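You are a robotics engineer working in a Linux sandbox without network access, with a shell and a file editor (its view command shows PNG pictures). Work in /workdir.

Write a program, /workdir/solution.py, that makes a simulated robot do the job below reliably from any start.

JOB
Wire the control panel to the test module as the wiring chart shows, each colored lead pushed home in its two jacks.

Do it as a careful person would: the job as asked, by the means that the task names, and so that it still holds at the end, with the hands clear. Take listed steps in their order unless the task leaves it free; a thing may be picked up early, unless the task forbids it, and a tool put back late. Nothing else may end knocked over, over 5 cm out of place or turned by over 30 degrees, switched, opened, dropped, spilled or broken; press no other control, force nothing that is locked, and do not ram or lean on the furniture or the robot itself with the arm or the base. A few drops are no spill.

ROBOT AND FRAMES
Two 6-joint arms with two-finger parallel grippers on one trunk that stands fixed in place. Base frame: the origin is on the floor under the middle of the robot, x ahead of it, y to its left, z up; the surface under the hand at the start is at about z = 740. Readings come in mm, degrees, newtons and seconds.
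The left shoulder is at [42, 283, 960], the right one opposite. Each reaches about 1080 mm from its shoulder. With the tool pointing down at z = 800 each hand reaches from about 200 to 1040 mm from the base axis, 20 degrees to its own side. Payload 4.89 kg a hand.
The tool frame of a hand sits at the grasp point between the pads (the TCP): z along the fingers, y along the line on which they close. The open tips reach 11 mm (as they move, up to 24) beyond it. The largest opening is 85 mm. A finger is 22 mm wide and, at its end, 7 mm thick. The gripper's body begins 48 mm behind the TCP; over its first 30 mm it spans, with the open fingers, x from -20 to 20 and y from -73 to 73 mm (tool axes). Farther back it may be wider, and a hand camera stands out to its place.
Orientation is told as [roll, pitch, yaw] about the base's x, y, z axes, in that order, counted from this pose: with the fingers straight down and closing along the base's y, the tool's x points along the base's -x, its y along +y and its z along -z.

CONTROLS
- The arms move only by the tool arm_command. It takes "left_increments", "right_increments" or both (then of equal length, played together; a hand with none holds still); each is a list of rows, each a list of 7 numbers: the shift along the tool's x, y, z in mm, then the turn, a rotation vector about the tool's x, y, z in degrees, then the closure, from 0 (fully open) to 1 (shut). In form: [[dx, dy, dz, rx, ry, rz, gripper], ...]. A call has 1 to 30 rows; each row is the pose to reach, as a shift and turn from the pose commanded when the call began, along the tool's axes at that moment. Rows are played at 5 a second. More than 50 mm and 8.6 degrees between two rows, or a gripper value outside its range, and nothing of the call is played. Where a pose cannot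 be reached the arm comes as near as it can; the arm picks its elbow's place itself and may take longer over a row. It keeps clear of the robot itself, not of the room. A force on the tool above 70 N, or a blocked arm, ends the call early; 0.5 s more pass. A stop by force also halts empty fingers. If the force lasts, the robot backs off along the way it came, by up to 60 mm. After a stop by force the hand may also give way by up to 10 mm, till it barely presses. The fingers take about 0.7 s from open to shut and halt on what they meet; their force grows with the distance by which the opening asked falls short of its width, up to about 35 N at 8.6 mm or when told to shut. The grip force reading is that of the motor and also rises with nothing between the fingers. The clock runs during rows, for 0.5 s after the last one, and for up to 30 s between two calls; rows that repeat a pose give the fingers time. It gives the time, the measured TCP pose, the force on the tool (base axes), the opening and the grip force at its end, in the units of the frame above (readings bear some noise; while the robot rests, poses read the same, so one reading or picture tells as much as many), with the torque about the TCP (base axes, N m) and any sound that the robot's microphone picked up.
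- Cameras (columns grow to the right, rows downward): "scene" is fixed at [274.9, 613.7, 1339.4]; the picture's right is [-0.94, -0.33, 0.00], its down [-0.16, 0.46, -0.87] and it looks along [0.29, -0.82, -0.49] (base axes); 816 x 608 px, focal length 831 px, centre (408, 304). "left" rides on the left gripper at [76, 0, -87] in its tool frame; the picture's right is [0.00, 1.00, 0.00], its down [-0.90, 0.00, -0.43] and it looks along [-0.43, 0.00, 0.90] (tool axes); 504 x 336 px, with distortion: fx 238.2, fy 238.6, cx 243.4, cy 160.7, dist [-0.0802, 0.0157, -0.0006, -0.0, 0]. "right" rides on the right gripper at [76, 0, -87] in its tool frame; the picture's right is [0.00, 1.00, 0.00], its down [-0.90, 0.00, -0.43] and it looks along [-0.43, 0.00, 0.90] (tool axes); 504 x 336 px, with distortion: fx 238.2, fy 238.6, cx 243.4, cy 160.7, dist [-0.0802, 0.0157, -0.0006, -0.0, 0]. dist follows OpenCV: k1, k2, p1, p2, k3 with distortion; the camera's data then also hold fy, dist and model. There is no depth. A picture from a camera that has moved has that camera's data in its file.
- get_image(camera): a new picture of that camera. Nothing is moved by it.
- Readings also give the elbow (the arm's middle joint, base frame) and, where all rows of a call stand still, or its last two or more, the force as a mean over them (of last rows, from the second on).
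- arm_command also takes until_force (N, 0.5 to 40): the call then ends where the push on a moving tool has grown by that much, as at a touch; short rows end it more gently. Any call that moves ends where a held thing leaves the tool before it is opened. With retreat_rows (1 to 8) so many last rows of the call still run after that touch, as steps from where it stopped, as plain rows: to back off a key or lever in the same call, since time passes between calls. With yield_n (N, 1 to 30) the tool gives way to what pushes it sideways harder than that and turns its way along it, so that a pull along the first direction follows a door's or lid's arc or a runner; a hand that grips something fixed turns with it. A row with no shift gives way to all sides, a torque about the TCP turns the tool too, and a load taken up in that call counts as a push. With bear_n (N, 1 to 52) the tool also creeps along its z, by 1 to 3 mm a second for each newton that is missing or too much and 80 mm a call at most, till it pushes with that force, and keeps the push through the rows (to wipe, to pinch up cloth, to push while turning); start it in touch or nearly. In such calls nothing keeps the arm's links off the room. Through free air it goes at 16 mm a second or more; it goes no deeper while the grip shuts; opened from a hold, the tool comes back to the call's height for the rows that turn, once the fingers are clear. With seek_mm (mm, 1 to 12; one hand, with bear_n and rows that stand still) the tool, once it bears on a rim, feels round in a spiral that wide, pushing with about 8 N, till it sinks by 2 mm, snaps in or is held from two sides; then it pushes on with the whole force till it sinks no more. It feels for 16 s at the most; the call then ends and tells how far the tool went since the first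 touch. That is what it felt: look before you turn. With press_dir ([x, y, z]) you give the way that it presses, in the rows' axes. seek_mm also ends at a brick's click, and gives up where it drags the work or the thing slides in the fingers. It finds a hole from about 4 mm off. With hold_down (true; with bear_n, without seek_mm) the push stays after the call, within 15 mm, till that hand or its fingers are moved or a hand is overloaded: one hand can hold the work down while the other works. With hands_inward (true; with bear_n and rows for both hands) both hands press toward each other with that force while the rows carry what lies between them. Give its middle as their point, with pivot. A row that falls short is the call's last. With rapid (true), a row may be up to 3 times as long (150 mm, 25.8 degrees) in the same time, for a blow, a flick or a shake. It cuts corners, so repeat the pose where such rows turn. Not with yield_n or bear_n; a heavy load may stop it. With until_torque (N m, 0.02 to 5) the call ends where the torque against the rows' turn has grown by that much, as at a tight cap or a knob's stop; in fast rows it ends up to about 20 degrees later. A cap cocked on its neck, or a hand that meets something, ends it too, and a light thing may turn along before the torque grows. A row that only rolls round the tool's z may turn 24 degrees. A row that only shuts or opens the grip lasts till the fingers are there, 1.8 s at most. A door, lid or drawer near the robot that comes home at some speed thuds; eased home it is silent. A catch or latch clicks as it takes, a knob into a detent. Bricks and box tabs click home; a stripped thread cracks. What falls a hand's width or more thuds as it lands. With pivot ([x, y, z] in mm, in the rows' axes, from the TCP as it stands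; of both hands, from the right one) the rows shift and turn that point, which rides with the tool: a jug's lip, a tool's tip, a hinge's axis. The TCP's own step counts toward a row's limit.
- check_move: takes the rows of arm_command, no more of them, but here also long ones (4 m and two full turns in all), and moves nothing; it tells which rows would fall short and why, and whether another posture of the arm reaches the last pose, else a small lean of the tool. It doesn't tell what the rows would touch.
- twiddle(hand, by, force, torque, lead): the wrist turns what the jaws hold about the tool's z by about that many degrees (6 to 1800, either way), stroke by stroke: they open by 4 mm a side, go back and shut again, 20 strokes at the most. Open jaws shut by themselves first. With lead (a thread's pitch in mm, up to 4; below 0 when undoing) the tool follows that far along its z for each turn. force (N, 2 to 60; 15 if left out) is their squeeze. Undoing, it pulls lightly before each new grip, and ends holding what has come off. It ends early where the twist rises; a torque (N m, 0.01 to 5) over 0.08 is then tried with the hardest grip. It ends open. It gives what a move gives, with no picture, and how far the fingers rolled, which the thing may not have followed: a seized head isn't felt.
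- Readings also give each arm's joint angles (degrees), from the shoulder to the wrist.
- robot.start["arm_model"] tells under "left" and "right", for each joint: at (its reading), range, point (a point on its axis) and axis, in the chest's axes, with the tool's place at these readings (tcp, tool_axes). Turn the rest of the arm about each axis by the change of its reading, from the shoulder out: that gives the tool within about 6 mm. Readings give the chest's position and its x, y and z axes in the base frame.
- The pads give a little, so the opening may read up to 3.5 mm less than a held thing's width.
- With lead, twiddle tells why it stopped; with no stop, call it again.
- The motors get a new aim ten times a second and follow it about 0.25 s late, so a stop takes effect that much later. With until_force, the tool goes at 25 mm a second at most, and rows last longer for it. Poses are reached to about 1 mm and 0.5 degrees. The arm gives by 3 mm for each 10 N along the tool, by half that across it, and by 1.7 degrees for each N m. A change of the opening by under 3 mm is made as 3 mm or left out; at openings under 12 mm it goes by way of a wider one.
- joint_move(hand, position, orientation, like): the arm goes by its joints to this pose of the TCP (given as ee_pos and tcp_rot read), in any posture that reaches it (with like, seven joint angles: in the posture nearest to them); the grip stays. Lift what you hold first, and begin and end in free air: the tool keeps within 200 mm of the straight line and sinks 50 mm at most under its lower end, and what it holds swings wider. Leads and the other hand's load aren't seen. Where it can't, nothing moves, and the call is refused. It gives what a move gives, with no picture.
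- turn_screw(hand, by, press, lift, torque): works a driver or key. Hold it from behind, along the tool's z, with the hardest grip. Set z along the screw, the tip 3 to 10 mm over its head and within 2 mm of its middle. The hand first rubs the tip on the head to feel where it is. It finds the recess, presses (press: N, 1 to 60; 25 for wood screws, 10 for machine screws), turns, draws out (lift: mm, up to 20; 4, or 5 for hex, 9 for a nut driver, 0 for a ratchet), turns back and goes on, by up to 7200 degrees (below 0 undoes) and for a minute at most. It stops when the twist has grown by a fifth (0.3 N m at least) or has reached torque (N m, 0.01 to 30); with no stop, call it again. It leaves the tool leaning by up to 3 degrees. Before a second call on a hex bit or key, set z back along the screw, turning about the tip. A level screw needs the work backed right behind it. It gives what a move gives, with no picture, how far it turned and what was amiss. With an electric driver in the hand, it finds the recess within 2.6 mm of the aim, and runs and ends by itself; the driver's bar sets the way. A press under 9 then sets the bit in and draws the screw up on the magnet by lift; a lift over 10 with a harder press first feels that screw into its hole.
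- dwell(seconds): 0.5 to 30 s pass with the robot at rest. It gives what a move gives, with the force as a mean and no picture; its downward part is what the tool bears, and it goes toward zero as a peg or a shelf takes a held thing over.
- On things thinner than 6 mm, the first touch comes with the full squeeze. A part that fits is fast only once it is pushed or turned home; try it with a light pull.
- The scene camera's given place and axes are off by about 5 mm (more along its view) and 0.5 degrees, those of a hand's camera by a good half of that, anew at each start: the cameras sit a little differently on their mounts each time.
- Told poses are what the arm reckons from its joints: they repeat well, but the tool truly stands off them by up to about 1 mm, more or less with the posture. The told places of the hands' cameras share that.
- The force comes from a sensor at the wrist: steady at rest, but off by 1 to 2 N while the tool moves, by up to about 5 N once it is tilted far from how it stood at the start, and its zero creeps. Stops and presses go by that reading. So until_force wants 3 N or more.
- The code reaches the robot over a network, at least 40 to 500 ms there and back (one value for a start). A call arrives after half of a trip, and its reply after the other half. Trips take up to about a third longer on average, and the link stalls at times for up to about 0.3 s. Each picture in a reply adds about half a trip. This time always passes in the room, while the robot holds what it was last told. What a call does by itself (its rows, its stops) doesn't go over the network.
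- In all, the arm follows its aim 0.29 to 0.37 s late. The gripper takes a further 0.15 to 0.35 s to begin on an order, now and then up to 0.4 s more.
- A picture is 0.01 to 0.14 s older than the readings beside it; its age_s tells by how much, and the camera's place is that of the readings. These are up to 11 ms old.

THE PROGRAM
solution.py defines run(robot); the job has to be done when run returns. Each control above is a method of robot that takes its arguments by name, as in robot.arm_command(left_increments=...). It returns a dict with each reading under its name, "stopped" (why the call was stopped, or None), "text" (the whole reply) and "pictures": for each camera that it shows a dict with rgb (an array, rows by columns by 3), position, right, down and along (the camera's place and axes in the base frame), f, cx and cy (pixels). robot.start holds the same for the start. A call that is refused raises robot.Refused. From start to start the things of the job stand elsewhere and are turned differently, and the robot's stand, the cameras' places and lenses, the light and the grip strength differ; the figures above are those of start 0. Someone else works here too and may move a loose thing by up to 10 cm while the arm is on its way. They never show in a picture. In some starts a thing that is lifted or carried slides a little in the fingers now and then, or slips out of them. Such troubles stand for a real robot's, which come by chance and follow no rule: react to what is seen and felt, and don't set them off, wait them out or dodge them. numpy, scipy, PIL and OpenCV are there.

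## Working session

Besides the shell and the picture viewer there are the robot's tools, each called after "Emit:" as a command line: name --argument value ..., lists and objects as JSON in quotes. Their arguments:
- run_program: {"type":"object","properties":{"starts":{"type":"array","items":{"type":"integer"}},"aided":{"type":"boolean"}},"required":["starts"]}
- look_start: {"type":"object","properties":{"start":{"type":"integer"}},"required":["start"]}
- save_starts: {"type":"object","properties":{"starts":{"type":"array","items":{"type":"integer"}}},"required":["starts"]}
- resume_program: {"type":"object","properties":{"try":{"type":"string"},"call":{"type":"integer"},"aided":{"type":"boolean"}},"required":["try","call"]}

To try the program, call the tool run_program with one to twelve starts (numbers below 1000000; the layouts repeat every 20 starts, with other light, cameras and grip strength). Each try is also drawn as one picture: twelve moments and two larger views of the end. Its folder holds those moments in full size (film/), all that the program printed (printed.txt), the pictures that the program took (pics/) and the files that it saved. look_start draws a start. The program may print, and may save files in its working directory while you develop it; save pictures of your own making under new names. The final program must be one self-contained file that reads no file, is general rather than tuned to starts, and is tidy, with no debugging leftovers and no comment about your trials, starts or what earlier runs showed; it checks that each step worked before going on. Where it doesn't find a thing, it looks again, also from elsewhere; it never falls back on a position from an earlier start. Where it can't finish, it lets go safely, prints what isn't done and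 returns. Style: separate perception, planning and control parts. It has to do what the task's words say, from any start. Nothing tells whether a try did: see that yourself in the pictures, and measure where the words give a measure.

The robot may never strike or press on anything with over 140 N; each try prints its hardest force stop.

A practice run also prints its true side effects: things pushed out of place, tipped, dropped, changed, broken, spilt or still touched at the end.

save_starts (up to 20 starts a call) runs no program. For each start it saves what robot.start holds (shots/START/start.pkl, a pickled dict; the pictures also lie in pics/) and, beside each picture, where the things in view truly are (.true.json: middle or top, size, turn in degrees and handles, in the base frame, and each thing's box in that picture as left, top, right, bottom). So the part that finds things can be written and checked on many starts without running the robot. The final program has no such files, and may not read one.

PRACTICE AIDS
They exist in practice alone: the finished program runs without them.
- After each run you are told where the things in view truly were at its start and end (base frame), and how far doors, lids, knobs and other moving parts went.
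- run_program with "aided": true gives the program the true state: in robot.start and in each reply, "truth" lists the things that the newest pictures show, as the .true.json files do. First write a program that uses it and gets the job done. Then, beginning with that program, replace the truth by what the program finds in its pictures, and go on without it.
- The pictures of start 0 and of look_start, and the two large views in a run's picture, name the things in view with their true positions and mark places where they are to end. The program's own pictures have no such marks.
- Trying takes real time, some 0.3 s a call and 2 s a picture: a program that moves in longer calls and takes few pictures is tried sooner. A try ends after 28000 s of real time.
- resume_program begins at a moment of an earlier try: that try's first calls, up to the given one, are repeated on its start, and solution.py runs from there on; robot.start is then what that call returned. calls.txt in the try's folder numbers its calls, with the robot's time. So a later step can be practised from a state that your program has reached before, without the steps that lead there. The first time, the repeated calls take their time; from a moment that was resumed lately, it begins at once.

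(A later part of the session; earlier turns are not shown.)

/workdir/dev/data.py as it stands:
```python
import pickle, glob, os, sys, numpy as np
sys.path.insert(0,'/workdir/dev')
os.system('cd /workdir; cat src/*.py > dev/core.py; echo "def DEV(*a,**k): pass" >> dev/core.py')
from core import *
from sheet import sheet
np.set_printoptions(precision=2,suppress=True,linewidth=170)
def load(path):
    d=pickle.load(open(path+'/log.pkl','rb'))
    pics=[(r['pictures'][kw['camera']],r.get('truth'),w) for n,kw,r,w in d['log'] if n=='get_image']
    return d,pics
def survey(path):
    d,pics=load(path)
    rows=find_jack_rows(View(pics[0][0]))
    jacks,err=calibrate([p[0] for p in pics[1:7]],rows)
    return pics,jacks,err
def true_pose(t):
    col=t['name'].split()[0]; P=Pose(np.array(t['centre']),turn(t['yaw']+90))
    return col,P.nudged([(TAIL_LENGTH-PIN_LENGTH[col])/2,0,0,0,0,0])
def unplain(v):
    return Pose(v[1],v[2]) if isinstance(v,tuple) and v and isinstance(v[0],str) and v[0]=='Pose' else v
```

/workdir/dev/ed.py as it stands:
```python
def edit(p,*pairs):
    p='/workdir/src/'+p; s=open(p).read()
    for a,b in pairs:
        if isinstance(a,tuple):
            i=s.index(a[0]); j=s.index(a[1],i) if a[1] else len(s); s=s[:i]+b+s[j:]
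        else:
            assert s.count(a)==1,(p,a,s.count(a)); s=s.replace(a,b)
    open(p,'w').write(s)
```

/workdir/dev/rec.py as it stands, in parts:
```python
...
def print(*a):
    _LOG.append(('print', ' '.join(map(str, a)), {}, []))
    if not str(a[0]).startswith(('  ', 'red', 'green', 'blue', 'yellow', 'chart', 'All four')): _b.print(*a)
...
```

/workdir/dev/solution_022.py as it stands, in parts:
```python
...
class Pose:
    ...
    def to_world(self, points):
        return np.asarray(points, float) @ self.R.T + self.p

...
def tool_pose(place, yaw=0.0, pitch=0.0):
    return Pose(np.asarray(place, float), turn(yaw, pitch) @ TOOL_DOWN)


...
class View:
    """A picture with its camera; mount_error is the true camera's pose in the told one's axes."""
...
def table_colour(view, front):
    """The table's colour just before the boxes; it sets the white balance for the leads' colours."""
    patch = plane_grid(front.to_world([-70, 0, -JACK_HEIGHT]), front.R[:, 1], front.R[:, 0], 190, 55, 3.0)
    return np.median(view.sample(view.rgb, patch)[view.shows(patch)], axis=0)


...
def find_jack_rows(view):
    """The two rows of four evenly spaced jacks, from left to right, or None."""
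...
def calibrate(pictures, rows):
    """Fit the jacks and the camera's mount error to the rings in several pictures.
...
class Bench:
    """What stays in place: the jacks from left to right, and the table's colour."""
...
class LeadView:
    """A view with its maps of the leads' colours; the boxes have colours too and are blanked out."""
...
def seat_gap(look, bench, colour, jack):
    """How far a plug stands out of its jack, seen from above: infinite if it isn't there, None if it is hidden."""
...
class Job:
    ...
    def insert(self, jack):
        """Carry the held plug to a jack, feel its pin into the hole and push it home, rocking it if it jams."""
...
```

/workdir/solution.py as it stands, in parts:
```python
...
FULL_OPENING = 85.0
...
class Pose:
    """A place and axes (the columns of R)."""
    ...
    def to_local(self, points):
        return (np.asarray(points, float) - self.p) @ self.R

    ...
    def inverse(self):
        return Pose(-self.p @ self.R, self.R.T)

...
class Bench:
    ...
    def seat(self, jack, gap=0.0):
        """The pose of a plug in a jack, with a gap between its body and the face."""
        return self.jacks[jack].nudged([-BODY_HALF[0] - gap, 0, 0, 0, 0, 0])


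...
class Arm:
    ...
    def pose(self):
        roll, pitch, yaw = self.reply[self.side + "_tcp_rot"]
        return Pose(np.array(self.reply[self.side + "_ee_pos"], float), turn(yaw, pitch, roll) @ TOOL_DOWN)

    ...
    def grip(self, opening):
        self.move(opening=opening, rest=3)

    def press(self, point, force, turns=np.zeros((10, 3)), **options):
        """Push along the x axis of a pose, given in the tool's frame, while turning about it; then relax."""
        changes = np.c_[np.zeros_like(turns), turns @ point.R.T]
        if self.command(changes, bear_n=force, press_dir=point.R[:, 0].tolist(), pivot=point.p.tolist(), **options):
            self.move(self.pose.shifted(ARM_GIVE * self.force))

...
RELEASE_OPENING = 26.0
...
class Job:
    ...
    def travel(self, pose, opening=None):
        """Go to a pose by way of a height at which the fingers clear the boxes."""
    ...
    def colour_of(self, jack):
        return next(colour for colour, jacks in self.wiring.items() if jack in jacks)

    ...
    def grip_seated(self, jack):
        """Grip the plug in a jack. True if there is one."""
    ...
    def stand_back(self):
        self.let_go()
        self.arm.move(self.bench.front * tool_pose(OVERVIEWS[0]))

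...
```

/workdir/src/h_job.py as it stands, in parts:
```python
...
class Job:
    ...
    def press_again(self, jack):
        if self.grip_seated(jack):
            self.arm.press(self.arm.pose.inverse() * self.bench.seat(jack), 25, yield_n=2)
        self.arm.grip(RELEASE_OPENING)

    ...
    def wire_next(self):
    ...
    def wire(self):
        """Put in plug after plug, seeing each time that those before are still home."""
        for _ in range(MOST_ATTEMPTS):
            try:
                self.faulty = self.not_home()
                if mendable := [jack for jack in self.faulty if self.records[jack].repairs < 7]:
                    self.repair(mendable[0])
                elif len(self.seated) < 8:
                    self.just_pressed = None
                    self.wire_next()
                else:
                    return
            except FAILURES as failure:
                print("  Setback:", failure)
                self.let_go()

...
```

View /workdir/dev/z.png

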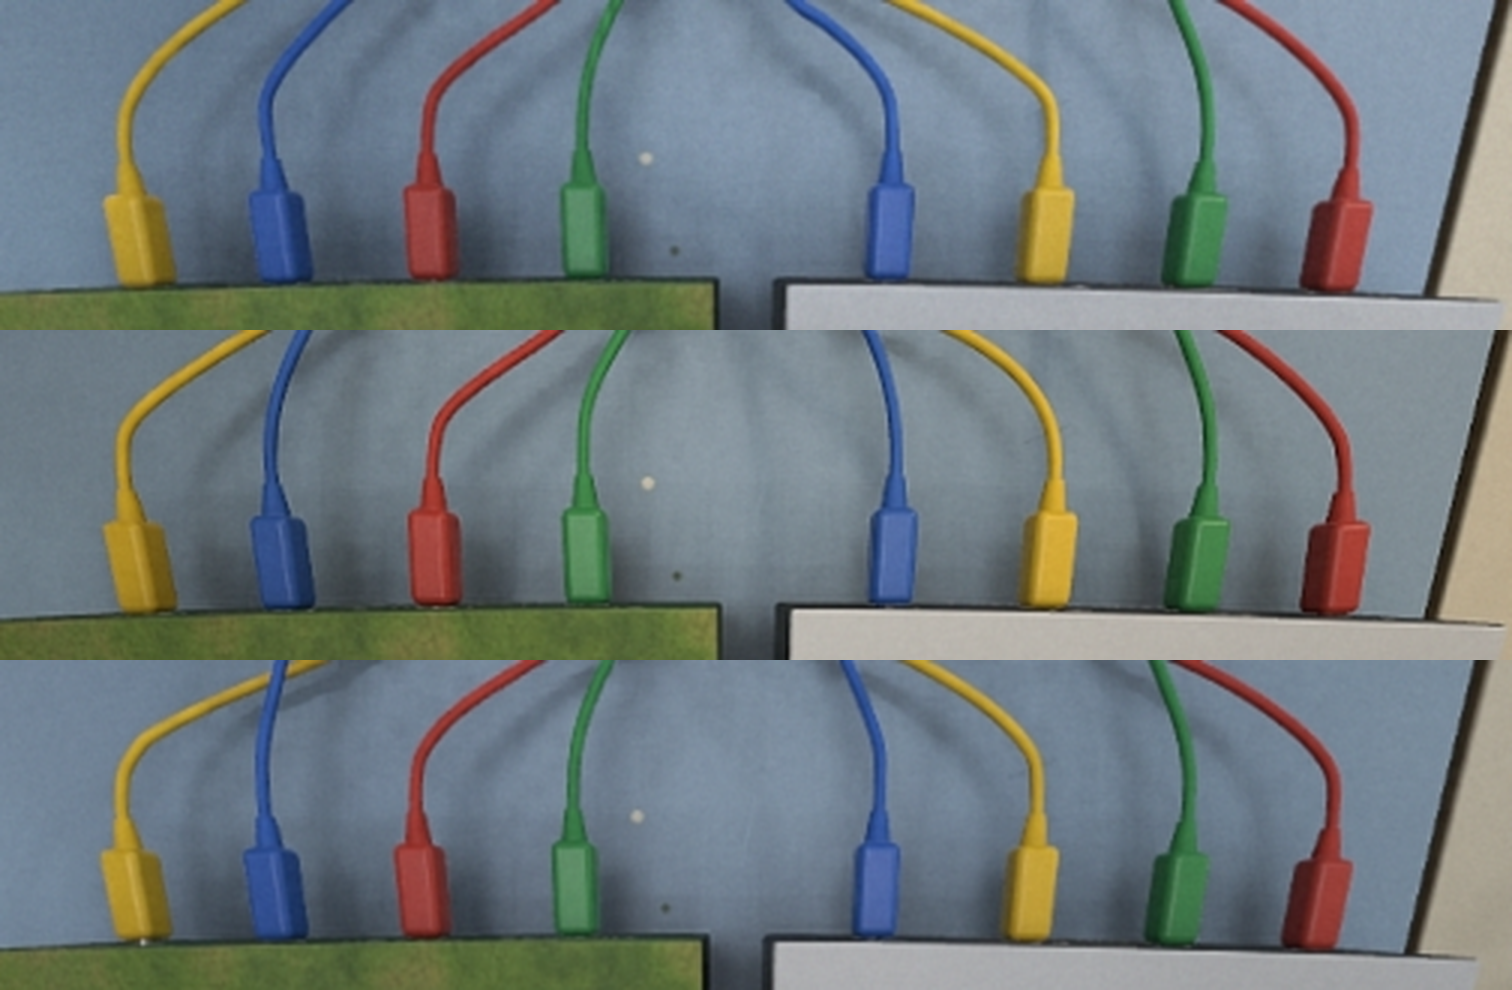

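```bash
cd /workdir && cat dev/gaps.py; cat runs/025_start264356/pics/$(ls runs/025_start264356/pics | grep json | sed -n 2p); ls runs/025_start264356/pics | head -24 | tr '\n' ' '; nproc
```

```text
from vh import *
import sys,functools
rows=[]
for path in sorted(glob.glob('/workdir/runs/'+sys.argv[1]+'*')):
    d,pics,b,err=setup(path); L=functools.cache(lambda n:LeadView(View(pics[n-1][0],err),b))
    for n,e in events(d,'gap'):
        if n>150: break
        seat=b.seat(e['jack']); gap=seat_gap(L(n),b,e['colour'],e['jack'])
        T=[t for t in pics[n-1][1] if t['name']==e['colour']+' plug' and np.linalg.norm(np.array(t['centre'])-seat.p)<15]
        face=645 if b.front.p[0]<670 else 695
        tg=face-(13.8 if e['colour'] in('red','yellow') else 11.7)-T[0]['centre'][0] if T else 99
        rows.append((path[14:],n,e['jack'],-1 if gap is None else gap,tg))
    absent=[seat_gap(L(n),b,'rgybgrby'[j].replace('r','red').replace('g','green').replace('y','yellow') if j not in(3,6) else 'blue',j) for n,e in list(events(d,'gap'))[:1] for j in range(8) if j!=e['jack']]
    if any(a!=np.inf for a in absent): print(path[14:],'absent',absent)
A=np.array([r[2:] for r in rows],float)
for j in range(8):
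    a=A[(A[:,0]==j)&(np.abs(A[:,2])<1)]; print(j,len(a),'gap',np.percentile(a[:,1],[0,2,50,98,100]))
seen=set()
for r in rows:
    if (r[4]>1.2 or r[3]>2.2 or r[3]<0) and (r[0],r[2]) not in seen: seen.add((r[0],r[2])); print(r[:3],np.round(r[3:],2))
{"position": [562.3, -223.4, 1148.4], "right": [0.0017, 1.0, 0.0006], "down": [0.9017, -0.0018, 0.4325], "along": [0.4325, -0.0002, -0.9017], "f": 238.2, "cx": 243.4, "cy": 160.7, "fy": 238.6, "dist": [-0.0802, 0.0157, -0.0006, -0.0, 0], "model": "radial", "age_s": 0.018}000_left.json 000_left.png 000_right.json 000_right.png 000_scene.json 000_scene.png 004_right.json 004_right.png 006_right.json 006_right.png 009_right.json 009_right.png 011_right.json 011_right.png 014_right.json 014_right.png 016_right.json 016_right.png 019_right.json 019_right.png 021_right.json 021_right.png 024_right.json 024_right.png 2
```

```bash
cd /workdir && cat > dev/seats.py <<'P'
"""offline: seat gaps per round from the pictures of final-build runs -> dev/seats.pkl"""
import sys,glob,json,pickle,os
sys.path.insert(0,'/workdir/dev')
import numpy as np
from PIL import Image
import importlib.util
spec=importlib.util.spec_from_file_location('S','/workdir/dev/solution_022.py'); S=importlib.util.module_from_spec(spec); sys.modules['S']=S; spec.loader.exec_module(S)
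COL=['red','green','yellow','blue','green','red','blue','yellow']
def load(f):
    d=json.load(open(f)); d['rgb']=np.array(Image.open(f[:-4]+'png').convert('RGB')); return d
def prep(run):
    fs=sorted(glob.glob(run+'/pics/*_right.json'))[1:]
    P=[load(f) for f in fs[:8]]
    rows=S.find_jack_rows(S.View(P[0])); jacks,err=S.calibrate(P[1:7],rows)
    b=S.Bench(jacks); b.tint=S.table_colour(S.View(P[7],err),b.front)
    checks=[]
    for f in fs[8:]:
        d=json.load(open(f)); 
        for side in (0,-80,80):
            want=(b.front*S.tool_pose([59,side,135],0,8)).to_world([76,0,-87])
            if np.linalg.norm(want-d['position'])<5: checks.append((f,side))
    return b,err,checks
if __name__=='__main__':
    out={}
    for run in sorted(glob.glob('/workdir/runs/02[2-5]_*')):
        b,err,checks=prep(run); out[run]=(b,err,checks)
        G=[]
        for f,side in checks[-3:]:
            look=S.LeadView(S.View(load(f),err),b)
            G.append([S.seat_gap(look,b,COL[j],j) for j in range(8)])
        print(run[14:].ljust(16),'x',np.round([j.p[0] for j in b.jacks],1)%50,'gap',' '.join('%5.2f'%(g if g is not None else -9) for g in G[-1]),flush=True)
    pickle.dump(out,open('/workdir/dev/seats.pkl','wb'))
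P
python dev/seats.py
```

```text
022_start200     x [45.9 45.8 45.7 45.7 45.5 45.4 45.2 45.4] gap  1.65  1.75  1.40  1.57  1.52  1.59  1.23  1.47
022_start201     x [44.2 44.2 44.1 44.2 44.3 44.3 44.3 44.4] gap  1.04  1.10  1.45  1.57  1.48  1.47  1.20  1.08
022_start202     x [45.2 45.2 45.2 45.1 45.1 45.3 45.3 45.2] gap  1.45  1.17  1.16  1.42  0.86  0.98  1.17  1.02
022_start203     x [44.6 44.5 44.5 44.4 44.2 44.3 44.3 44.3] gap  1.78  1.29  1.81  1.92  1.33  1.55  1.85  2.10
022_start204     x [44.8 44.9 44.9 44.9 45.  45.1 45.  45.2] gap  1.74  1.53  1.51  1.83  1.41  1.85  1.33  1.92
022_start205     x [46.  45.9 45.9 45.8 45.5 45.6 45.5 45.4] gap  1.37  1.72  1.71  1.48  1.52  1.41  1.20  1.36
023_start206     x [44.9 44.9 44.8 44.8 44.7 44.6 44.6 44.6] gap  1.43  1.47  1.71  1.65  1.38  1.29  1.35  0.86
023_start207     x [44.1 44.1 44.2 44.2 44.6 44.6 44.6 44.7] gap  1.63  1.68  2.17  2.17  1.84  1.86  2.05  2.12
023_start208     x [45.9 45.9 45.8 45.6 45.5 45.5 45.3 45.2] gap  2.00  1.17  1.95  1.63  1.55  1.30  1.19  0.77
023_start209     x [44.5 44.4 44.4 44.3 44.2 44.2 44.2 44.4] gap  1.58  1.43  1.62  1.40  1.15  0.94  1.16  1.33
023_start210     x [44.5 44.5 44.5 44.6 44.7 44.8 44.8 44.9] gap  1.25  1.04  1.25  1.69  1.35  1.18  0.82  1.15
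023_start211     x [45.5 45.4 45.4 45.3 45.5 45.6 45.6 45.6] gap  1.75  0.82  0.96  1.32  1.36  1.43  1.36  1.24
023_start212     x [45.8 45.7 45.7 45.6 45.6 45.5 45.4 45.4] gap  1.28  1.45  1.49  1.78  1.65  1.42  1.43  1.58
024_start213     x [44.7 44.6 44.8 44.9 44.8 44.7 44.7 44.9] gap  1.95  1.20  1.53  2.11  1.74  1.50  1.79  1.72
024_start214     x [44.6 44.6 44.6 44.5 44.6 44.5 44.4 44.4] gap  1.94  1.92  2.08  1.88  1.70  1.98  1.59  1.44
024_start215     x [44.2 44.1 44.1 44.2 44.3 44.1 44.  44.1] gap  1.01  1.08  1.64  1.90  1.72  1.63  1.53  1.83
024_start216     x [44.2 44.3 44.4 44.4 44.8 44.7 44.8 44.8] gap  1.50  1.66  2.13  2.03  2.42  2.24  1.90  1.95
024_start217     x [44.1 44.2 44.2 44.1 44.3 44.2 44.2 44.4] gap  1.43  1.34  1.58  1.89  1.64  1.40  1.50  1.41
024_start218     x [45.2 45.1 45.  45.  45.  44.7 44.6 44.6] gap  1.58  1.57  1.79  1.94  1.86  1.91  1.43  1.49
024_start219     x [45.2 45.2 45.1 45.1 45.1 45.  45.  45. ] gap  1.39  1.39  1.63  1.58  1.58  1.43  1.68  1.62
025_start102944  x [46.2 46.1 46.  46.  45.7 45.6 45.5 45.5] gap  1.32  1.35  2.24  1.70  1.43  1.45  1.67  1.84
025_start17457   x [45.3 45.2 45.3 45.1 45.1 45.2 45.3 45.6] gap  1.61  1.29  1.42  1.52  1.46  1.39  1.54  2.21
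025_start264356  x [45.  45.  45.  45.  44.8 44.9 44.9 45. ] gap  1.40  1.31  2.07  1.80  1.34  1.36  1.54  2.33
025_start377720  x [44.4 44.3 44.4 44.4 44.5 44.4 44.4 44.4] gap  0.80  0.88  0.92  1.21  1.53  0.96  1.37  0.90
025_start429099  x [45.1 45.1 45.2 45.2 45.3 45.2 45.3 45.4] gap  1.65  1.79  1.74  2.10  1.25  2.13  1.84  2.03
025_start48213   x [43.3 43.3 43.3 43.4 43.5 43.6 43.6 43.7] gap  1.48  1.40  1.50  1.42  1.79  1.63  1.34  1.17
025_start581031  x [44.7 44.7 44.6 44.7 44.6 44.3 44.3 44.5] gap  2.00  1.47  1.71  1.76  1.59  1.96  1.25  1.99
025_start693178  x [45.8 45.7 45.6 45.5 45.4 45.3 45.1 45.1] gap  1.58  1.19  1.68  1.35  1.16  1.35  1.08  0.73
025_start730582  x [44.9 44.9 44.9 44.9 44.9 44.9 44.8 45. ] gap  1.89  1.27  1.46  1.39  1.75  1.74  1.34  1.48
025_start856412  x [44.6 44.6 44.6 44.6 44.7 44.5 44.4 44.5] gap  1.30  1.25  1.62  1.46  1.29  0.96  1.09  1.01
025_start915769  x [45.5 45.5 45.6 45.6 45.6 45.6 45.6 45.7] gap  1.32  1.37  1.22  1.94  1.63  1.20  1.59  1.76
025_start999986  x [44.1 44.1 44.2 44.1 44.3 44.3 44.3 44.5] gap  1.29  1.37  1.20  1.36  1.18  1.39  1.34  1.59
```

```bash
cd /workdir/dev && cat vh.py | head -40; cat rec.py | head -60; python - <<'P'
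import pickle,sys
from seats import *
out=pickle.load(open('seats.pkl','rb'))
for run in ['025_start264356','025_start581031','022_start204','024_start216']:
    b,err,checks=out['/workdir/runs/'+run]; print(run)
    for f,side in checks:
        look=S.LeadView(S.View(load(f),err),b)
        G=[S.seat_gap(look,b,COL[j],j) for j in range(8)]
        print('  ',f[-14:-11],side,' '.join('%5.2f'%g if g is not None and np.isfinite(g) else '    -' for g in G))
P
```

```text
from data import *
def setup(path):
    d,pics=load(path)
    rows=find_jack_rows(View(pics[0][0]))
    jacks,err=calibrate([p[0] for p in pics[1:7]],rows)
    b=Bench(jacks); b.tint=table_colour(View(pics[7][0],err),b.front)
    return d,pics,b,err
def events(d,tag):
    n=0
    for l in d['log']:
        if l[0]=='get_image': n+=1
        if l[0]=='DEV' and l[1]==tag: yield n,{k:unplain(v) for k,v in l[2].items()}
def zoom(view,pose,maps=None,half=45,s=4):
    c=view.project(pose.to_world([-4,0,0])).astype(int); x0,y0=max(c[0]-half,0),max(c[1]-half,0)
    im=(np.clip(view.rgb/255,0,1)**0.6*255).astype(np.uint8) if maps is None else np.dstack([(maps*255).astype(np.uint8)]*3)
    im=cv2.resize(im[y0:y0+2*half,x0:x0+2*half],None,fx=s,fy=s,interpolation=cv2.INTER_CUBIC)
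    for pts in (BODY_POINTS,TAIL_POINTS):
        q=(view.project(pose.to_world(pts))-[x0,y0]+0.5)*s-0.5
        cv2.polylines(im,[cv2.convexHull(q.astype(np.int32))],True,(255,0,255),1)
    return im
if __name__=='__main__':
    d,pics,b,err=setup('/workdir/runs/006_start1')
    ims=[];ims2=[];ims3=[]
    for n,e in list(events(d,'held'))[:5]:
        look=LeadView(View(pics[n-1][0],err),b); P=e['tool']*e['held']
        ims.append(zoom(look.view,P)); ims2.append(zoom(look.view,P,look.maps[e['task']['colour']]))
    for n,e in list(events(d,'take'))[:5]:
        look=LeadView(View(pics[n-3][0],err),b); P=level(e['plug'])
        ims3.append(zoom(look.view,P,half=30,s=6))
    sheet(ims+ims2+ims3,5,'z.png')


# ---- development recorder (not part of the final program)
import pickle as _pickle, time as _time, sys as _sys, builtins as _b
_inner_run = run
_LOG = []
def _plain(v):
    if isinstance(v, Pose): return ('Pose', v.p, v.R)
    if hasattr(v, '__dataclass_fields__'): return {k: _plain(getattr(v, k)) for k in v.__dataclass_fields__}
    if isinstance(v, dict): return {k: _plain(x) for k, x in v.items()}
    if callable(v): return None
    return v
def DEV(tag, **kw):
    _LOG.append(('DEV', tag, {k: _plain(v) for k, v in kw.items()}, []))
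def print(*a):
    _LOG.append(('print', ' '.join(map(str, a)), {}, []))
    if not str(a[0]).startswith(('  ', 'red', 'green', 'blue', 'yellow', 'chart', 'All four')): _b.print(*a)
class _Rec:
    def __init__(s, robot):
        s._r = robot; s.start = robot.start; s.Refused = robot.Refused
    def __getattr__(s, name):
        f = getattr(s._r, name)
        def call(**kw):
            fr = _sys._getframe(1); where = []
            while fr is not None and len(where) < 8 and fr.f_code.co_name != 'run':
                where.append(fr.f_code.co_name); fr = fr.f_back
            r = f(**kw)
            _LOG.append((name, kw, r, where))
            return r
        return call
def run(robot):
    del _LOG[:]
    try:
        _inner_run(_Rec(robot))
    finally:
        _pickle.dump(dict(start=robot.start, log=_LOG), open('log.pkl', 'wb'))
        _b.print('cpu', round(_time.process_time(), 1))
025_start264356
   058 0     -     -     -     -     -  1.29     -     -
   091 0  1.58     -     -     -     -  1.52     -     -
   121 0  1.54     -     -     -     -  1.33     -  2.06
   151 0  1.07     -  1.64     -     -  1.18     -  1.80
   179 0  1.32     -  2.03     -  1.28  1.26     -  2.04
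   206 0  1.50  1.35  1.40     -  1.04  1.51     -  2.10
   234 0  2.04  1.86  1.90  2.20  1.54  1.45     -  1.96
   254 0  0.97  1.48  1.69  1.48  1.05  1.09     -  2.13
   274 0  1.13  1.11  1.29  1.19  1.34  1.41     -  2.38
   301 0  1.40  1.31  2.07  1.80  1.34  1.36  1.54  2.33
025_start581031
   055 0     -     -  1.67     -     -     -     -     -
   092 0     -     -  1.68     -     -     -     -  1.24
   122 0  1.73     -  1.74     -     -     -     -  1.83
   151 0  1.61     -  1.64     -     -  1.54     -  1.95
   173 0  1.88     -  1.64     -     -  1.69     -  1.26
   200 0  1.57  0.86  1.01     -     -  1.53     -  1.31
   228 0  2.00  1.82  1.40     -  1.65  1.96     -  1.82
   258 0  1.57  0.90  1.17  1.28  1.25  1.60     -  1.61
   285 0  2.00  1.47  1.71  1.76  1.59  1.96  1.25  1.99
022_start204
   057 0     -     -     -     -     -     -     -  1.12
   089 0     -     -  1.45     -     -     -     -  1.74
   129 0  1.55     -  1.28     -     -     -     -  1.53
   167 0  1.70     -  1.74     -     -  1.41     -  1.65
   196 0  1.29     -  1.46     -     -  1.46     -  1.97
   223 0  1.65     -  1.63     -     -  1.31  1.47  2.11
   251 0  1.22     -  1.51  1.77     -  1.58  1.17  1.72
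   281 0  1.29     -  1.39  1.90  1.03  1.64  1.31  1.99
   308 0  1.74  1.53  1.51  1.83  1.41  1.85  1.33  1.92
024_start216
   057 0     -     -     -     -     -  1.83     -     -
   089 0  1.37     -     -     -     -  1.62     -     -
   119 0  1.43     -     -     -     -  1.76     -  1.75
   149 0  1.47     -  1.82     -     -  1.67     -  1.82
   178 0  1.49     -  1.81     -  2.23  2.07     -  2.17
   205 0  1.37  1.39  1.77     -  1.92  1.73     -  1.89
   233 0  1.68  1.10  1.50  1.50  1.59  1.93     -  1.53
   253 0  1.14  1.21  1.66  1.50  1.73  1.71     -  2.67
   256 -80  0.52  1.59  1.13  1.74  2.10  1.78     -  2.64
   258 80  1.70  1.71  1.29  1.43  1.85  1.66     -     -
   267 0  1.56  1.59  2.05  2.00  2.26  2.09     -  1.63
   287 0  1.21  1.41  1.97  1.95  1.90  1.88     -  1.64
   313 0  1.50  1.66  2.13  2.03  2.42  2.24  1.90  1.95
```

```bash
cd /workdir/dev && python - <<'P'
import pickle,glob,numpy as np
from vh import *
allg=[]
for path in sorted(glob.glob('/workdir/runs/01[589]_*')+glob.glob('/workdir/runs/02[01]_*')):
    try: d=pickle.load(open(path+'/log.pkl','rb'))
    except Exception as e: continue
    T=[l[2]['truth'] for l in d['log'] if l[0]=='get_image' and 'truth' in l[2]][-1]
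    P=sorted([t for t in T if t['name'].endswith(' plug')],key=lambda t:-t['centre'][1])
    if len(P)!=8: continue
    face=645 if P[0]['centre'][0]<660 else 695
    g=[face-(13.8 if t['name'][0] in 'ry' else 11.5)-t['centre'][0] for t in P]
    allg.append(g)
    if max(g)>0.45: print(path[14:],np.round(g,2))
A=np.array(allg); print(A.shape); print(np.round(np.percentile(A,[0,10,50,90,100],axis=0),2)); print(P[0])
P
```

```text
015_start20 [ 0.2  0.5  0.2  0.5 -0.5  0.2  0.5  0.2]
015_start26 [ 0.2 -0.5  0.2 -0.5  0.5  0.2  0.5  0.2]
015_start30 [1.2 0.5 0.2 0.5 0.5 0.2 0.5 0.2]
015_start33 [ 0.2 -0.5  0.2  0.5  0.5  0.2  0.5  0.2]
015_start34 [ 0.2  0.5  0.2 -0.5 -0.5  0.2  0.5  0.2]
015_start38 [ 0.2 -0.5  0.2 -0.5  0.5  0.2  0.5  1.2]
015_start49 [ 0.2 -0.5  0.2 -0.5  0.5  1.2  0.5  0.2]
015_start51 [ 0.2 -0.5  0.2  0.5  0.5  1.2  0.5  0.2]
018_start42 [ 0.2 -0.5  0.2  0.5  0.5  0.2  0.5  0.2]
018_start50 [ 0.2 -0.5  0.2  0.5  0.5  0.2  0.5  0.2]
018_start53 [0.2 0.5 0.2 0.5 0.5 0.2 0.5 0.2]
018_start58 [ 0.2 -0.5  0.2 -0.5 -0.5  0.2  0.5  0.2]
018_start69 [ 0.2  0.5  0.2 -0.5  0.5  0.2  0.5  0.2]
018_start71 [ 0.2 -0.5  0.2  0.5  0.5  0.2  0.5  0.2]
019_start21 [0.2 0.5 0.2 0.5 0.5 0.2 0.5 0.2]
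019_start23 [ 0.2 -0.5  0.2  0.5  0.5  0.2  0.5  0.2]
019_start24 [ 0.2 -0.5  0.2 -0.5  0.5  0.2  0.5  0.2]
019_start25 [ 0.2  0.5  0.2 -0.5  0.5  0.2  0.5  0.2]
019_start27 [ 0.2 -0.5  0.2  0.5  0.5  0.2  0.5  0.2]
019_start28 [ 0.2 -0.5  0.2 -0.5  0.5  0.2  0.5  0.2]
019_start32 [ 0.2 -0.5  0.2  0.5  0.5  0.2  0.5  0.2]
019_start35 [ 0.2 -0.5  0.2  0.5  0.5  0.2  0.5  0.2]
019_start36 [ 0.2 -0.5  0.2  0.5  0.5  0.2  0.5  0.2]
019_start39 [ 0.2 -0.5  0.2 -0.5  0.5  0.2  0.5  0.2]
020_start52 [ 0.2 -0.5  0.2 -0.5  0.5  0.2  0.5  0.2]
020_start56 [ 0.2 -0.5  0.2  0.5  0.5  0.2  0.2 19.5]
020_start59 [ 0.2 -0.5  0.2  0.5  0.5  0.2  0.5  0.2]
020_start62 [ 0.2 -0.5  0.2 -0.5  0.5  0.2  0.5  0.2]
020_start89 [ 0.2  0.5  0.2 -0.5  0.5  0.2  0.5  0.2]
021_start109 [ 0.2 -0.5  0.2 -0.5  0.5  0.2  0.5  0.2]
021_start40 [0.2 0.5 0.2 0.5 0.5 0.2 0.5 0.2]
021_start46 [ 0.2 -0.5  0.2  0.5  0.5  0.2  0.5  0.2]
021_start54 [ 0.2 -0.5  0.2 -0.5 -0.5  0.2  0.5  0.2]
021_start57 [ 0.2 -0.5  0.2 -0.5  0.5  0.2  0.5  0.2]
021_start76 [ 0.2 -0.5  0.2  0.5  0.5  0.2  0.5  1.2]
(35, 8)
[[ 0.2 -0.5  0.2 -0.5 -0.5  0.2  0.2  0.2]
 [ 0.2 -0.5  0.2 -0.5 -0.1  0.2  0.5  0.2]
 [ 0.2 -0.5  0.2  0.5  0.5  0.2  0.5  0.2]
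 [ 0.2  0.5  0.2  0.5  0.5  0.2  0.5  0.2]
 [ 1.2  0.5  0.2  0.5  0.5  1.2  0.5 19.5]]
{'name': 'red plug', 'centre': [631.0, 185.0, 780.0], 'size': [13.0, 13.0, 46.0], 'yaw': -90.0, 'tilt': 89, 'foot_top_z': [773.0, 787.0]}
```

```bash
cd /workdir && cat dev/mkjam.py; tail -4 runs/025_start264356/calls.txt; tail -4 runs/025_start581031/calls.txt; sed -n '/--- plugs that are in/,/def let_go/p' src/h_job.py | grep -n DEV
```

```text
from vh import *
import sys
run,pic=sys.argv[1],int(sys.argv[2])
d,pics,b,err=setup('/workdir/runs/'+run)
n,e=[(n,e) for n,e in events(d,'held') if n<=pic][-1]; t=[t for m,t in events(d,'take') if m<n][-1]
jack=t['task']['jack']; S=b.seat(jack); H=e['held']
src=''.join(open(f).read() for f in sorted(glob.glob('/workdir/src/*.py')))
open('/workdir/solution.py','w').write(src+f'''
def DEV(*a,**k): pass
def run(robot):
    robot.start.setdefault("arm_model",{{"right":{{"point":[[60,-420,0]]}}}})
    arm=Arm(robot,"right"); arm.closure=1.0
    seat=Pose(np.array({S.p.tolist()}),np.array({S.R.tolist()})); in_hand=Pose(np.array({H.p.tolist()}),np.array({H.R.tolist()})); pin={PIN_LENGTH[e['task']['colour']]}
    def show(t):
        d=seat.inverse()*(arm.pose*in_hand); print(t,d.p.round(1),Rotation.from_matrix(d.R).as_rotvec(degrees=True).round(1),arm.sounds,arm.force,arm.opening,arm.reply.get("stopped"),arm.reply["time_s"])
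    show('start')
    for force, swing in ((22, 3), (28, 6)):
        if "snap" not in arm.sounds:
            rear, lever = seat.to_local((arm.pose * in_hand).to_world([-5, 0, 0])), 5 + BODY_HALF[0] + pin
            arm.press(in_hand.nudged([lever - 5, 0, 0, 0, 0, 0]), force, rocking(rear, lever, swing)); show('rock')
    arm.picture()
    arm.grip(26); arm.rise(850)
''')
print(jack,S.p,H.p)
254 547.8 s arm_command
255 549.8 s arm_command
256 550.0 s get_image
257 552.6 s arm_command
243 477.7 s arm_command
244 479.6 s arm_command
245 479.7 s get_image
246 482.0 s arm_command
20:        print('  unplug', jack)  # DEV
38:        if unsure: print('  unsure', {k: gaps[k] and round(float(gaps[k]), 1) for k in unsure})  # DEV
```

```bash
cd /workdir/dev && cat > mkfirm.py <<'P'
"""solution.py := test of a last push on every plug, resumed at the end of a final-build run"""
import pickle,sys,glob
from seats import *
out=pickle.load(open('/workdir/dev/seats.pkl','rb'))
b,err,_=out['/workdir/runs/'+sys.argv[1]]
src=open('/workdir/dev/solution_022.py').read()
open('/workdir/solution.py','w').write(src+f'''
def run(robot):
    robot.start.setdefault("arm_model",{{s:{{"point":[[60,-420,0]]}} for s in ("left","right")}})
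    job=Job(robot); job.mount_error=np.array({err.tolist()})
    job.bench=Bench([Pose(np.array(p),np.array(R)) for p,R in {[(j.p.tolist(),j.R.tolist()) for j in b.jacks]}],np.array({b.tint.tolist()}))
    job.wiring=dict(red=(0,5),green=(1,4),yellow=(2,7),blue=(3,6)); job.seated=set(range(8))
    def gaps():
        G=[]
        for side in (0,-40,40):
            job.travel(job.bench.front * tool_pose([59, side, 135], 0, 8), FULL_OPENING); look=job.look()
            G.append([seat_gap(look, job.bench, job.colour_of(j), j) for j in range(8)])
        print('gaps',np.round(np.mean(np.array(G,float),axis=0),2))
    gaps(); t=job.arm.reply['time_s']
    for j in range(8):
        job.arm.sounds=''
        job.grip_seated(j); a=job.bench.seat(j).to_local(job.arm.pose.p); f=job.arm.force; w=job.arm.opening
        job.arm.press(job.arm.pose.inverse() * job.bench.seat(j), 25, yield_n=2)
        print(j,w,f,(job.bench.seat(j).to_local(job.arm.pose.p)-a).round(1),job.arm.force,job.arm.sounds)
        job.arm.grip(RELEASE_OPENING)
    print('took',job.arm.reply['time_s']-t); gaps(); job.stand_back()
''')
P
python mkfirm.py 025_start264356
```

```text
(no output)
```

Emit:
resume_program --try "025_start264356" --call 255

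```text
start 264356: the program ran to its end; ended at 698 s after 69 calls; force stops 0; side effects: none; picture: runs/026_start264356/film.png
truly, at the start (base frame, mm): green lead middle [429.0, 238.0, 742.0]; green plug middle [544.0, 212.0, 746.0], turned -117.0 degrees; green plug middle [518.0, 161.0, 746.0], turned -117.0 degrees; red lead middle [449.0, 61.0, 743.0]; red plug middle [564.0, 62.0, 746.0], turned -104.0 degrees; red plug middle [550.0, 6.0, 746.0], turned -104.0 degrees; yellow lead middle [423.0, -125.0, 743.0]; yellow plug middle [515.0, -55.0, 746.0], turned -67.0 degrees; yellow plug middle [537.0, -109.0, 746.0], turned -67.0 degrees; blue lead middle [503.0, -286.0, 751.0]; blue plug middle [599.0, -223.0, 746.0], turned -71.0 degrees; blue plug middle [618.0, -278.0, 746.0], turned -71.0 degrees; stone abutment middle [650.0, 385.0, 770.0], turned -90.0 degrees; short stone pier middle [740.0, 375.0, 774.0], turned -90.0 degrees; new decoder middle [560.0, -355.0, 755.0], turned -90.0 degrees; track signal middle [585.0, 420.0, 781.0], turned 180.0 degrees
truly, at the end (base frame, mm): green lead middle [531.0, 43.0, 759.0]; green plug middle [634.0, 137.0, 780.0], turned -90.0 degrees; green plug middle [633.0, -51.0, 780.0], turned -90.0 degrees; red lead middle [554.0, 42.0, 760.0]; red plug middle [631.0, 185.0, 780.0], turned -90.0 degrees; red plug middle [631.0, -99.0, 780.0], turned -90.0 degrees; yellow lead middle [555.0, -55.0, 758.0]; yellow plug middle [631.0, 89.0, 780.0], turned -90.0 degrees; yellow plug middle [631.0, -195.0, 780.0], turned -90.0 degrees; blue lead middle [529.0, -54.0, 764.0]; blue plug middle [634.0, 41.0, 780.0], turned -90.0 degrees; blue plug middle [633.0, -147.0, 780.0], turned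 -90.0 degrees; track signal middle [585.0, 420.0, 781.0], turned 180.0 degrees; bridge track middle [585.0, 555.0, 745.0], turned -90.0 degrees; wiring chart middle [869.0, -5.0, 885.0], turned -90.0 degrees; girder span middle [647.0, 480.0, 750.0], turned -90.0 degrees
gaps [1.31 1.24 1.46 1.2  1.07 1.31 1.04 2.15]
0 13.2 [-0.8 -1.5  0.6] [ 0.1 -0.4  0.4] [-4.6  4.1 -3.4] 
1 13.2 [0.1 0.9 1. ] [ 0.1  0.  -0.1] [-6.8  3.3 -2.3] 
2 13.2 [-0.2 -0.1  0.7] [ 0.2 -0.2 -0.3] [-7.3  1.2 -2.7] 
3 13.2 [-0.8  0.4  0.6] [ 0.  -0.2 -0.1] [-5.   2.5 -3.2] 
4 13.2 [-0.9 -1.5  1. ] [ 0.2 -0.8  0. ] [-5.   3.4 -3.1] 
5 13.2 [-0.2  0.   0.8] [ 0.1 -0.2  0. ] [-4.2  2.1 -4.6] 
6 13.2 [-0.3 -0.2  1. ] [ 0.3 -0.4 -0.1] [-4.8  1.6 -2.8] 
7 13.2 [ 0.7 -0.4  0.9] [ 1.3 -0.1  0.2] [-4.8  1.3 -3.4] 
took 129.39999999999998
gaps [1.27 1.42 1.19 1.2  0.89 1.13 1.1  1.15]
```

```bash
cd /workdir/dev; python mkfirm.py 025_start581031
```

```text
(no output)
```

Emit:
resume_program --try "025_start581031" --call 244

```text
start 581031: the program ran to its end; ended at 617 s after 69 calls; force stops 0; side effects: none; picture: runs/027_start581031/film.png
truly, at the start (base frame, mm): green lead middle [431.0, 184.0, 744.0]; green plug middle [530.0, 253.0, 746.0], turned -70.0 degrees; green plug middle [544.0, 197.0, 746.0], turned -71.0 degrees; red lead middle [411.0, 107.0, 744.0]; red plug middle [519.0, 133.0, 746.0], turned -90.0 degrees; red plug middle [525.0, 78.0, 746.0], turned -92.0 degrees; yellow lead middle [470.0, 43.0, 743.0]; yellow plug middle [589.0, 48.0, 746.0], turned -112.0 degrees; yellow plug middle [567.0, -6.0, 746.0], turned -112.0 degrees; blue lead middle [421.0, -89.0, 743.0]; blue plug middle [538.0, -100.0, 746.0], turned -110.0 degrees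; blue plug middle [518.0, -155.0, 746.0], turned -110.0 degrees; new decoder middle [560.0, -305.0, 755.0], turned -90.0 degrees; antistatic pad middle [560.0, -305.0, 746.0], turned -90.0 degrees; scrap tray middle [455.0, -305.0, 751.0], turned -90.0 degrees; stone abutment middle [650.0, 435.0, 770.0], turned -90.0 degrees
truly, at the end (base frame, mm): green lead middle [531.0, 95.0, 760.0]; green plug middle [634.0, 187.0, 780.0], turned -90.0 degrees; green plug middle [633.0, -1.0, 780.0], turned -90.0 degrees; red lead middle [553.0, 93.0, 760.0]; red plug middle [631.0, 235.0, 780.0], turned -90.0 degrees; red plug middle [631.0, -49.0, 780.0], turned -90.0 degrees; yellow lead middle [554.0, -4.0, 759.0]; yellow plug middle [631.0, 139.0, 780.0], turned -90.0 degrees; yellow plug middle [631.0, -145.0, 780.0], turned -90.0 degrees; blue lead middle [530.0, -2.0, 760.0]; blue plug middle [634.0, 91.0, 780.0], turned -90.0 degrees; blue plug middle [633.0, -97.0, 780.0], turned -90.0 degrees; track signal middle [585.0, 470.0, 781.0], turned 180.0 degrees; wiring chart middle [863.0, 37.0, 885.0], turned -90.0 degrees; bridge track middle [585.0, 605.0, 745.0], turned -90.0 degrees; stone abutment middle [650.0, 435.0, 770.0], turned -90.0 degrees
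gaps [1.94 1.43 1.71 1.51 1.6  1.97 1.35 1.92]
0 13.2 [-0.3 -1.   2.2] [0.4 0.3 0.1] [-5.6  5.2 -2. ] 
1 13.2 [ 0.4 -0.8  1.5] [ 0.5 -0.3 -0.1] [-4.3  3.2 -2.4] 
2 13.2 [-0.1 -0.5  2.2] [-0.2 -0.3 -0.3] [-5.   3.5 -2. ] 
3 13.2 [ 0.8 -0.5  2.2] [ 0.4 -0.3 -0.1] [-4.5  3.9 -2.1] 
4 13.2 [ 1.  -2.1  1.9] [ 0.4 -0.4  0.2] [-5.7  1.3 -3.2] 
5 13.2 [ 0.7 -0.5  2.1] [0.7 0.1 0.2] [-3.2  2.5 -2.4] 
6 13.2 [ 0.1 -0.8  1.6] [ 0.2 -0.4 -0.1] [-2.4  2.5 -3.8] 
7 13.2 [ 0.7 -0.2  1.7] [ 0.1 -0.1 -0.3] [-3.1  4.3 -3.7] 
took 120.5
gaps [1.26 1.17 1.49 1.49 1.46 1.29 1.37 1.48]
```

```bash
cd /workdir/dev && python - <<'P'
from ed import edit
edit('h_job.py',
('''        """Put in plug after plug, seeing each time that those before are still home."""
''','''        """Put in plug after plug, seeing each time that those before are still home.

        Work on one lead tugs at the others, so in the end each plug gets one more push.
        """
        to_push = list(range(8))
'''),
('''                    self.wire_next()
                else:
''','''                    self.wire_next()
                elif to_push:
                    while to_push:
                        self.press_again(to_push.pop())
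                else:
'''))
P
cd .. && sh dev/final.sh && diff dev/solution_022.py solution.py; cp solution.py dev/solution_028.py
```

```text
once: ['__mul__', '__post_init__'] []
long: [] lines 1515
1471c1471,1475
<         """Put in plug after plug, seeing each time that those before are still home."""
---
>         """Put in plug after plug, seeing each time that those before are still home.
> 
>         Work on one lead tugs at the others, so in the end each plug gets one more push.
>         """
>         to_push = list(range(8))
1479a1484,1486
>                 elif to_push:
>                     while to_push:
>                         self.press_again(to_push.pop())
```

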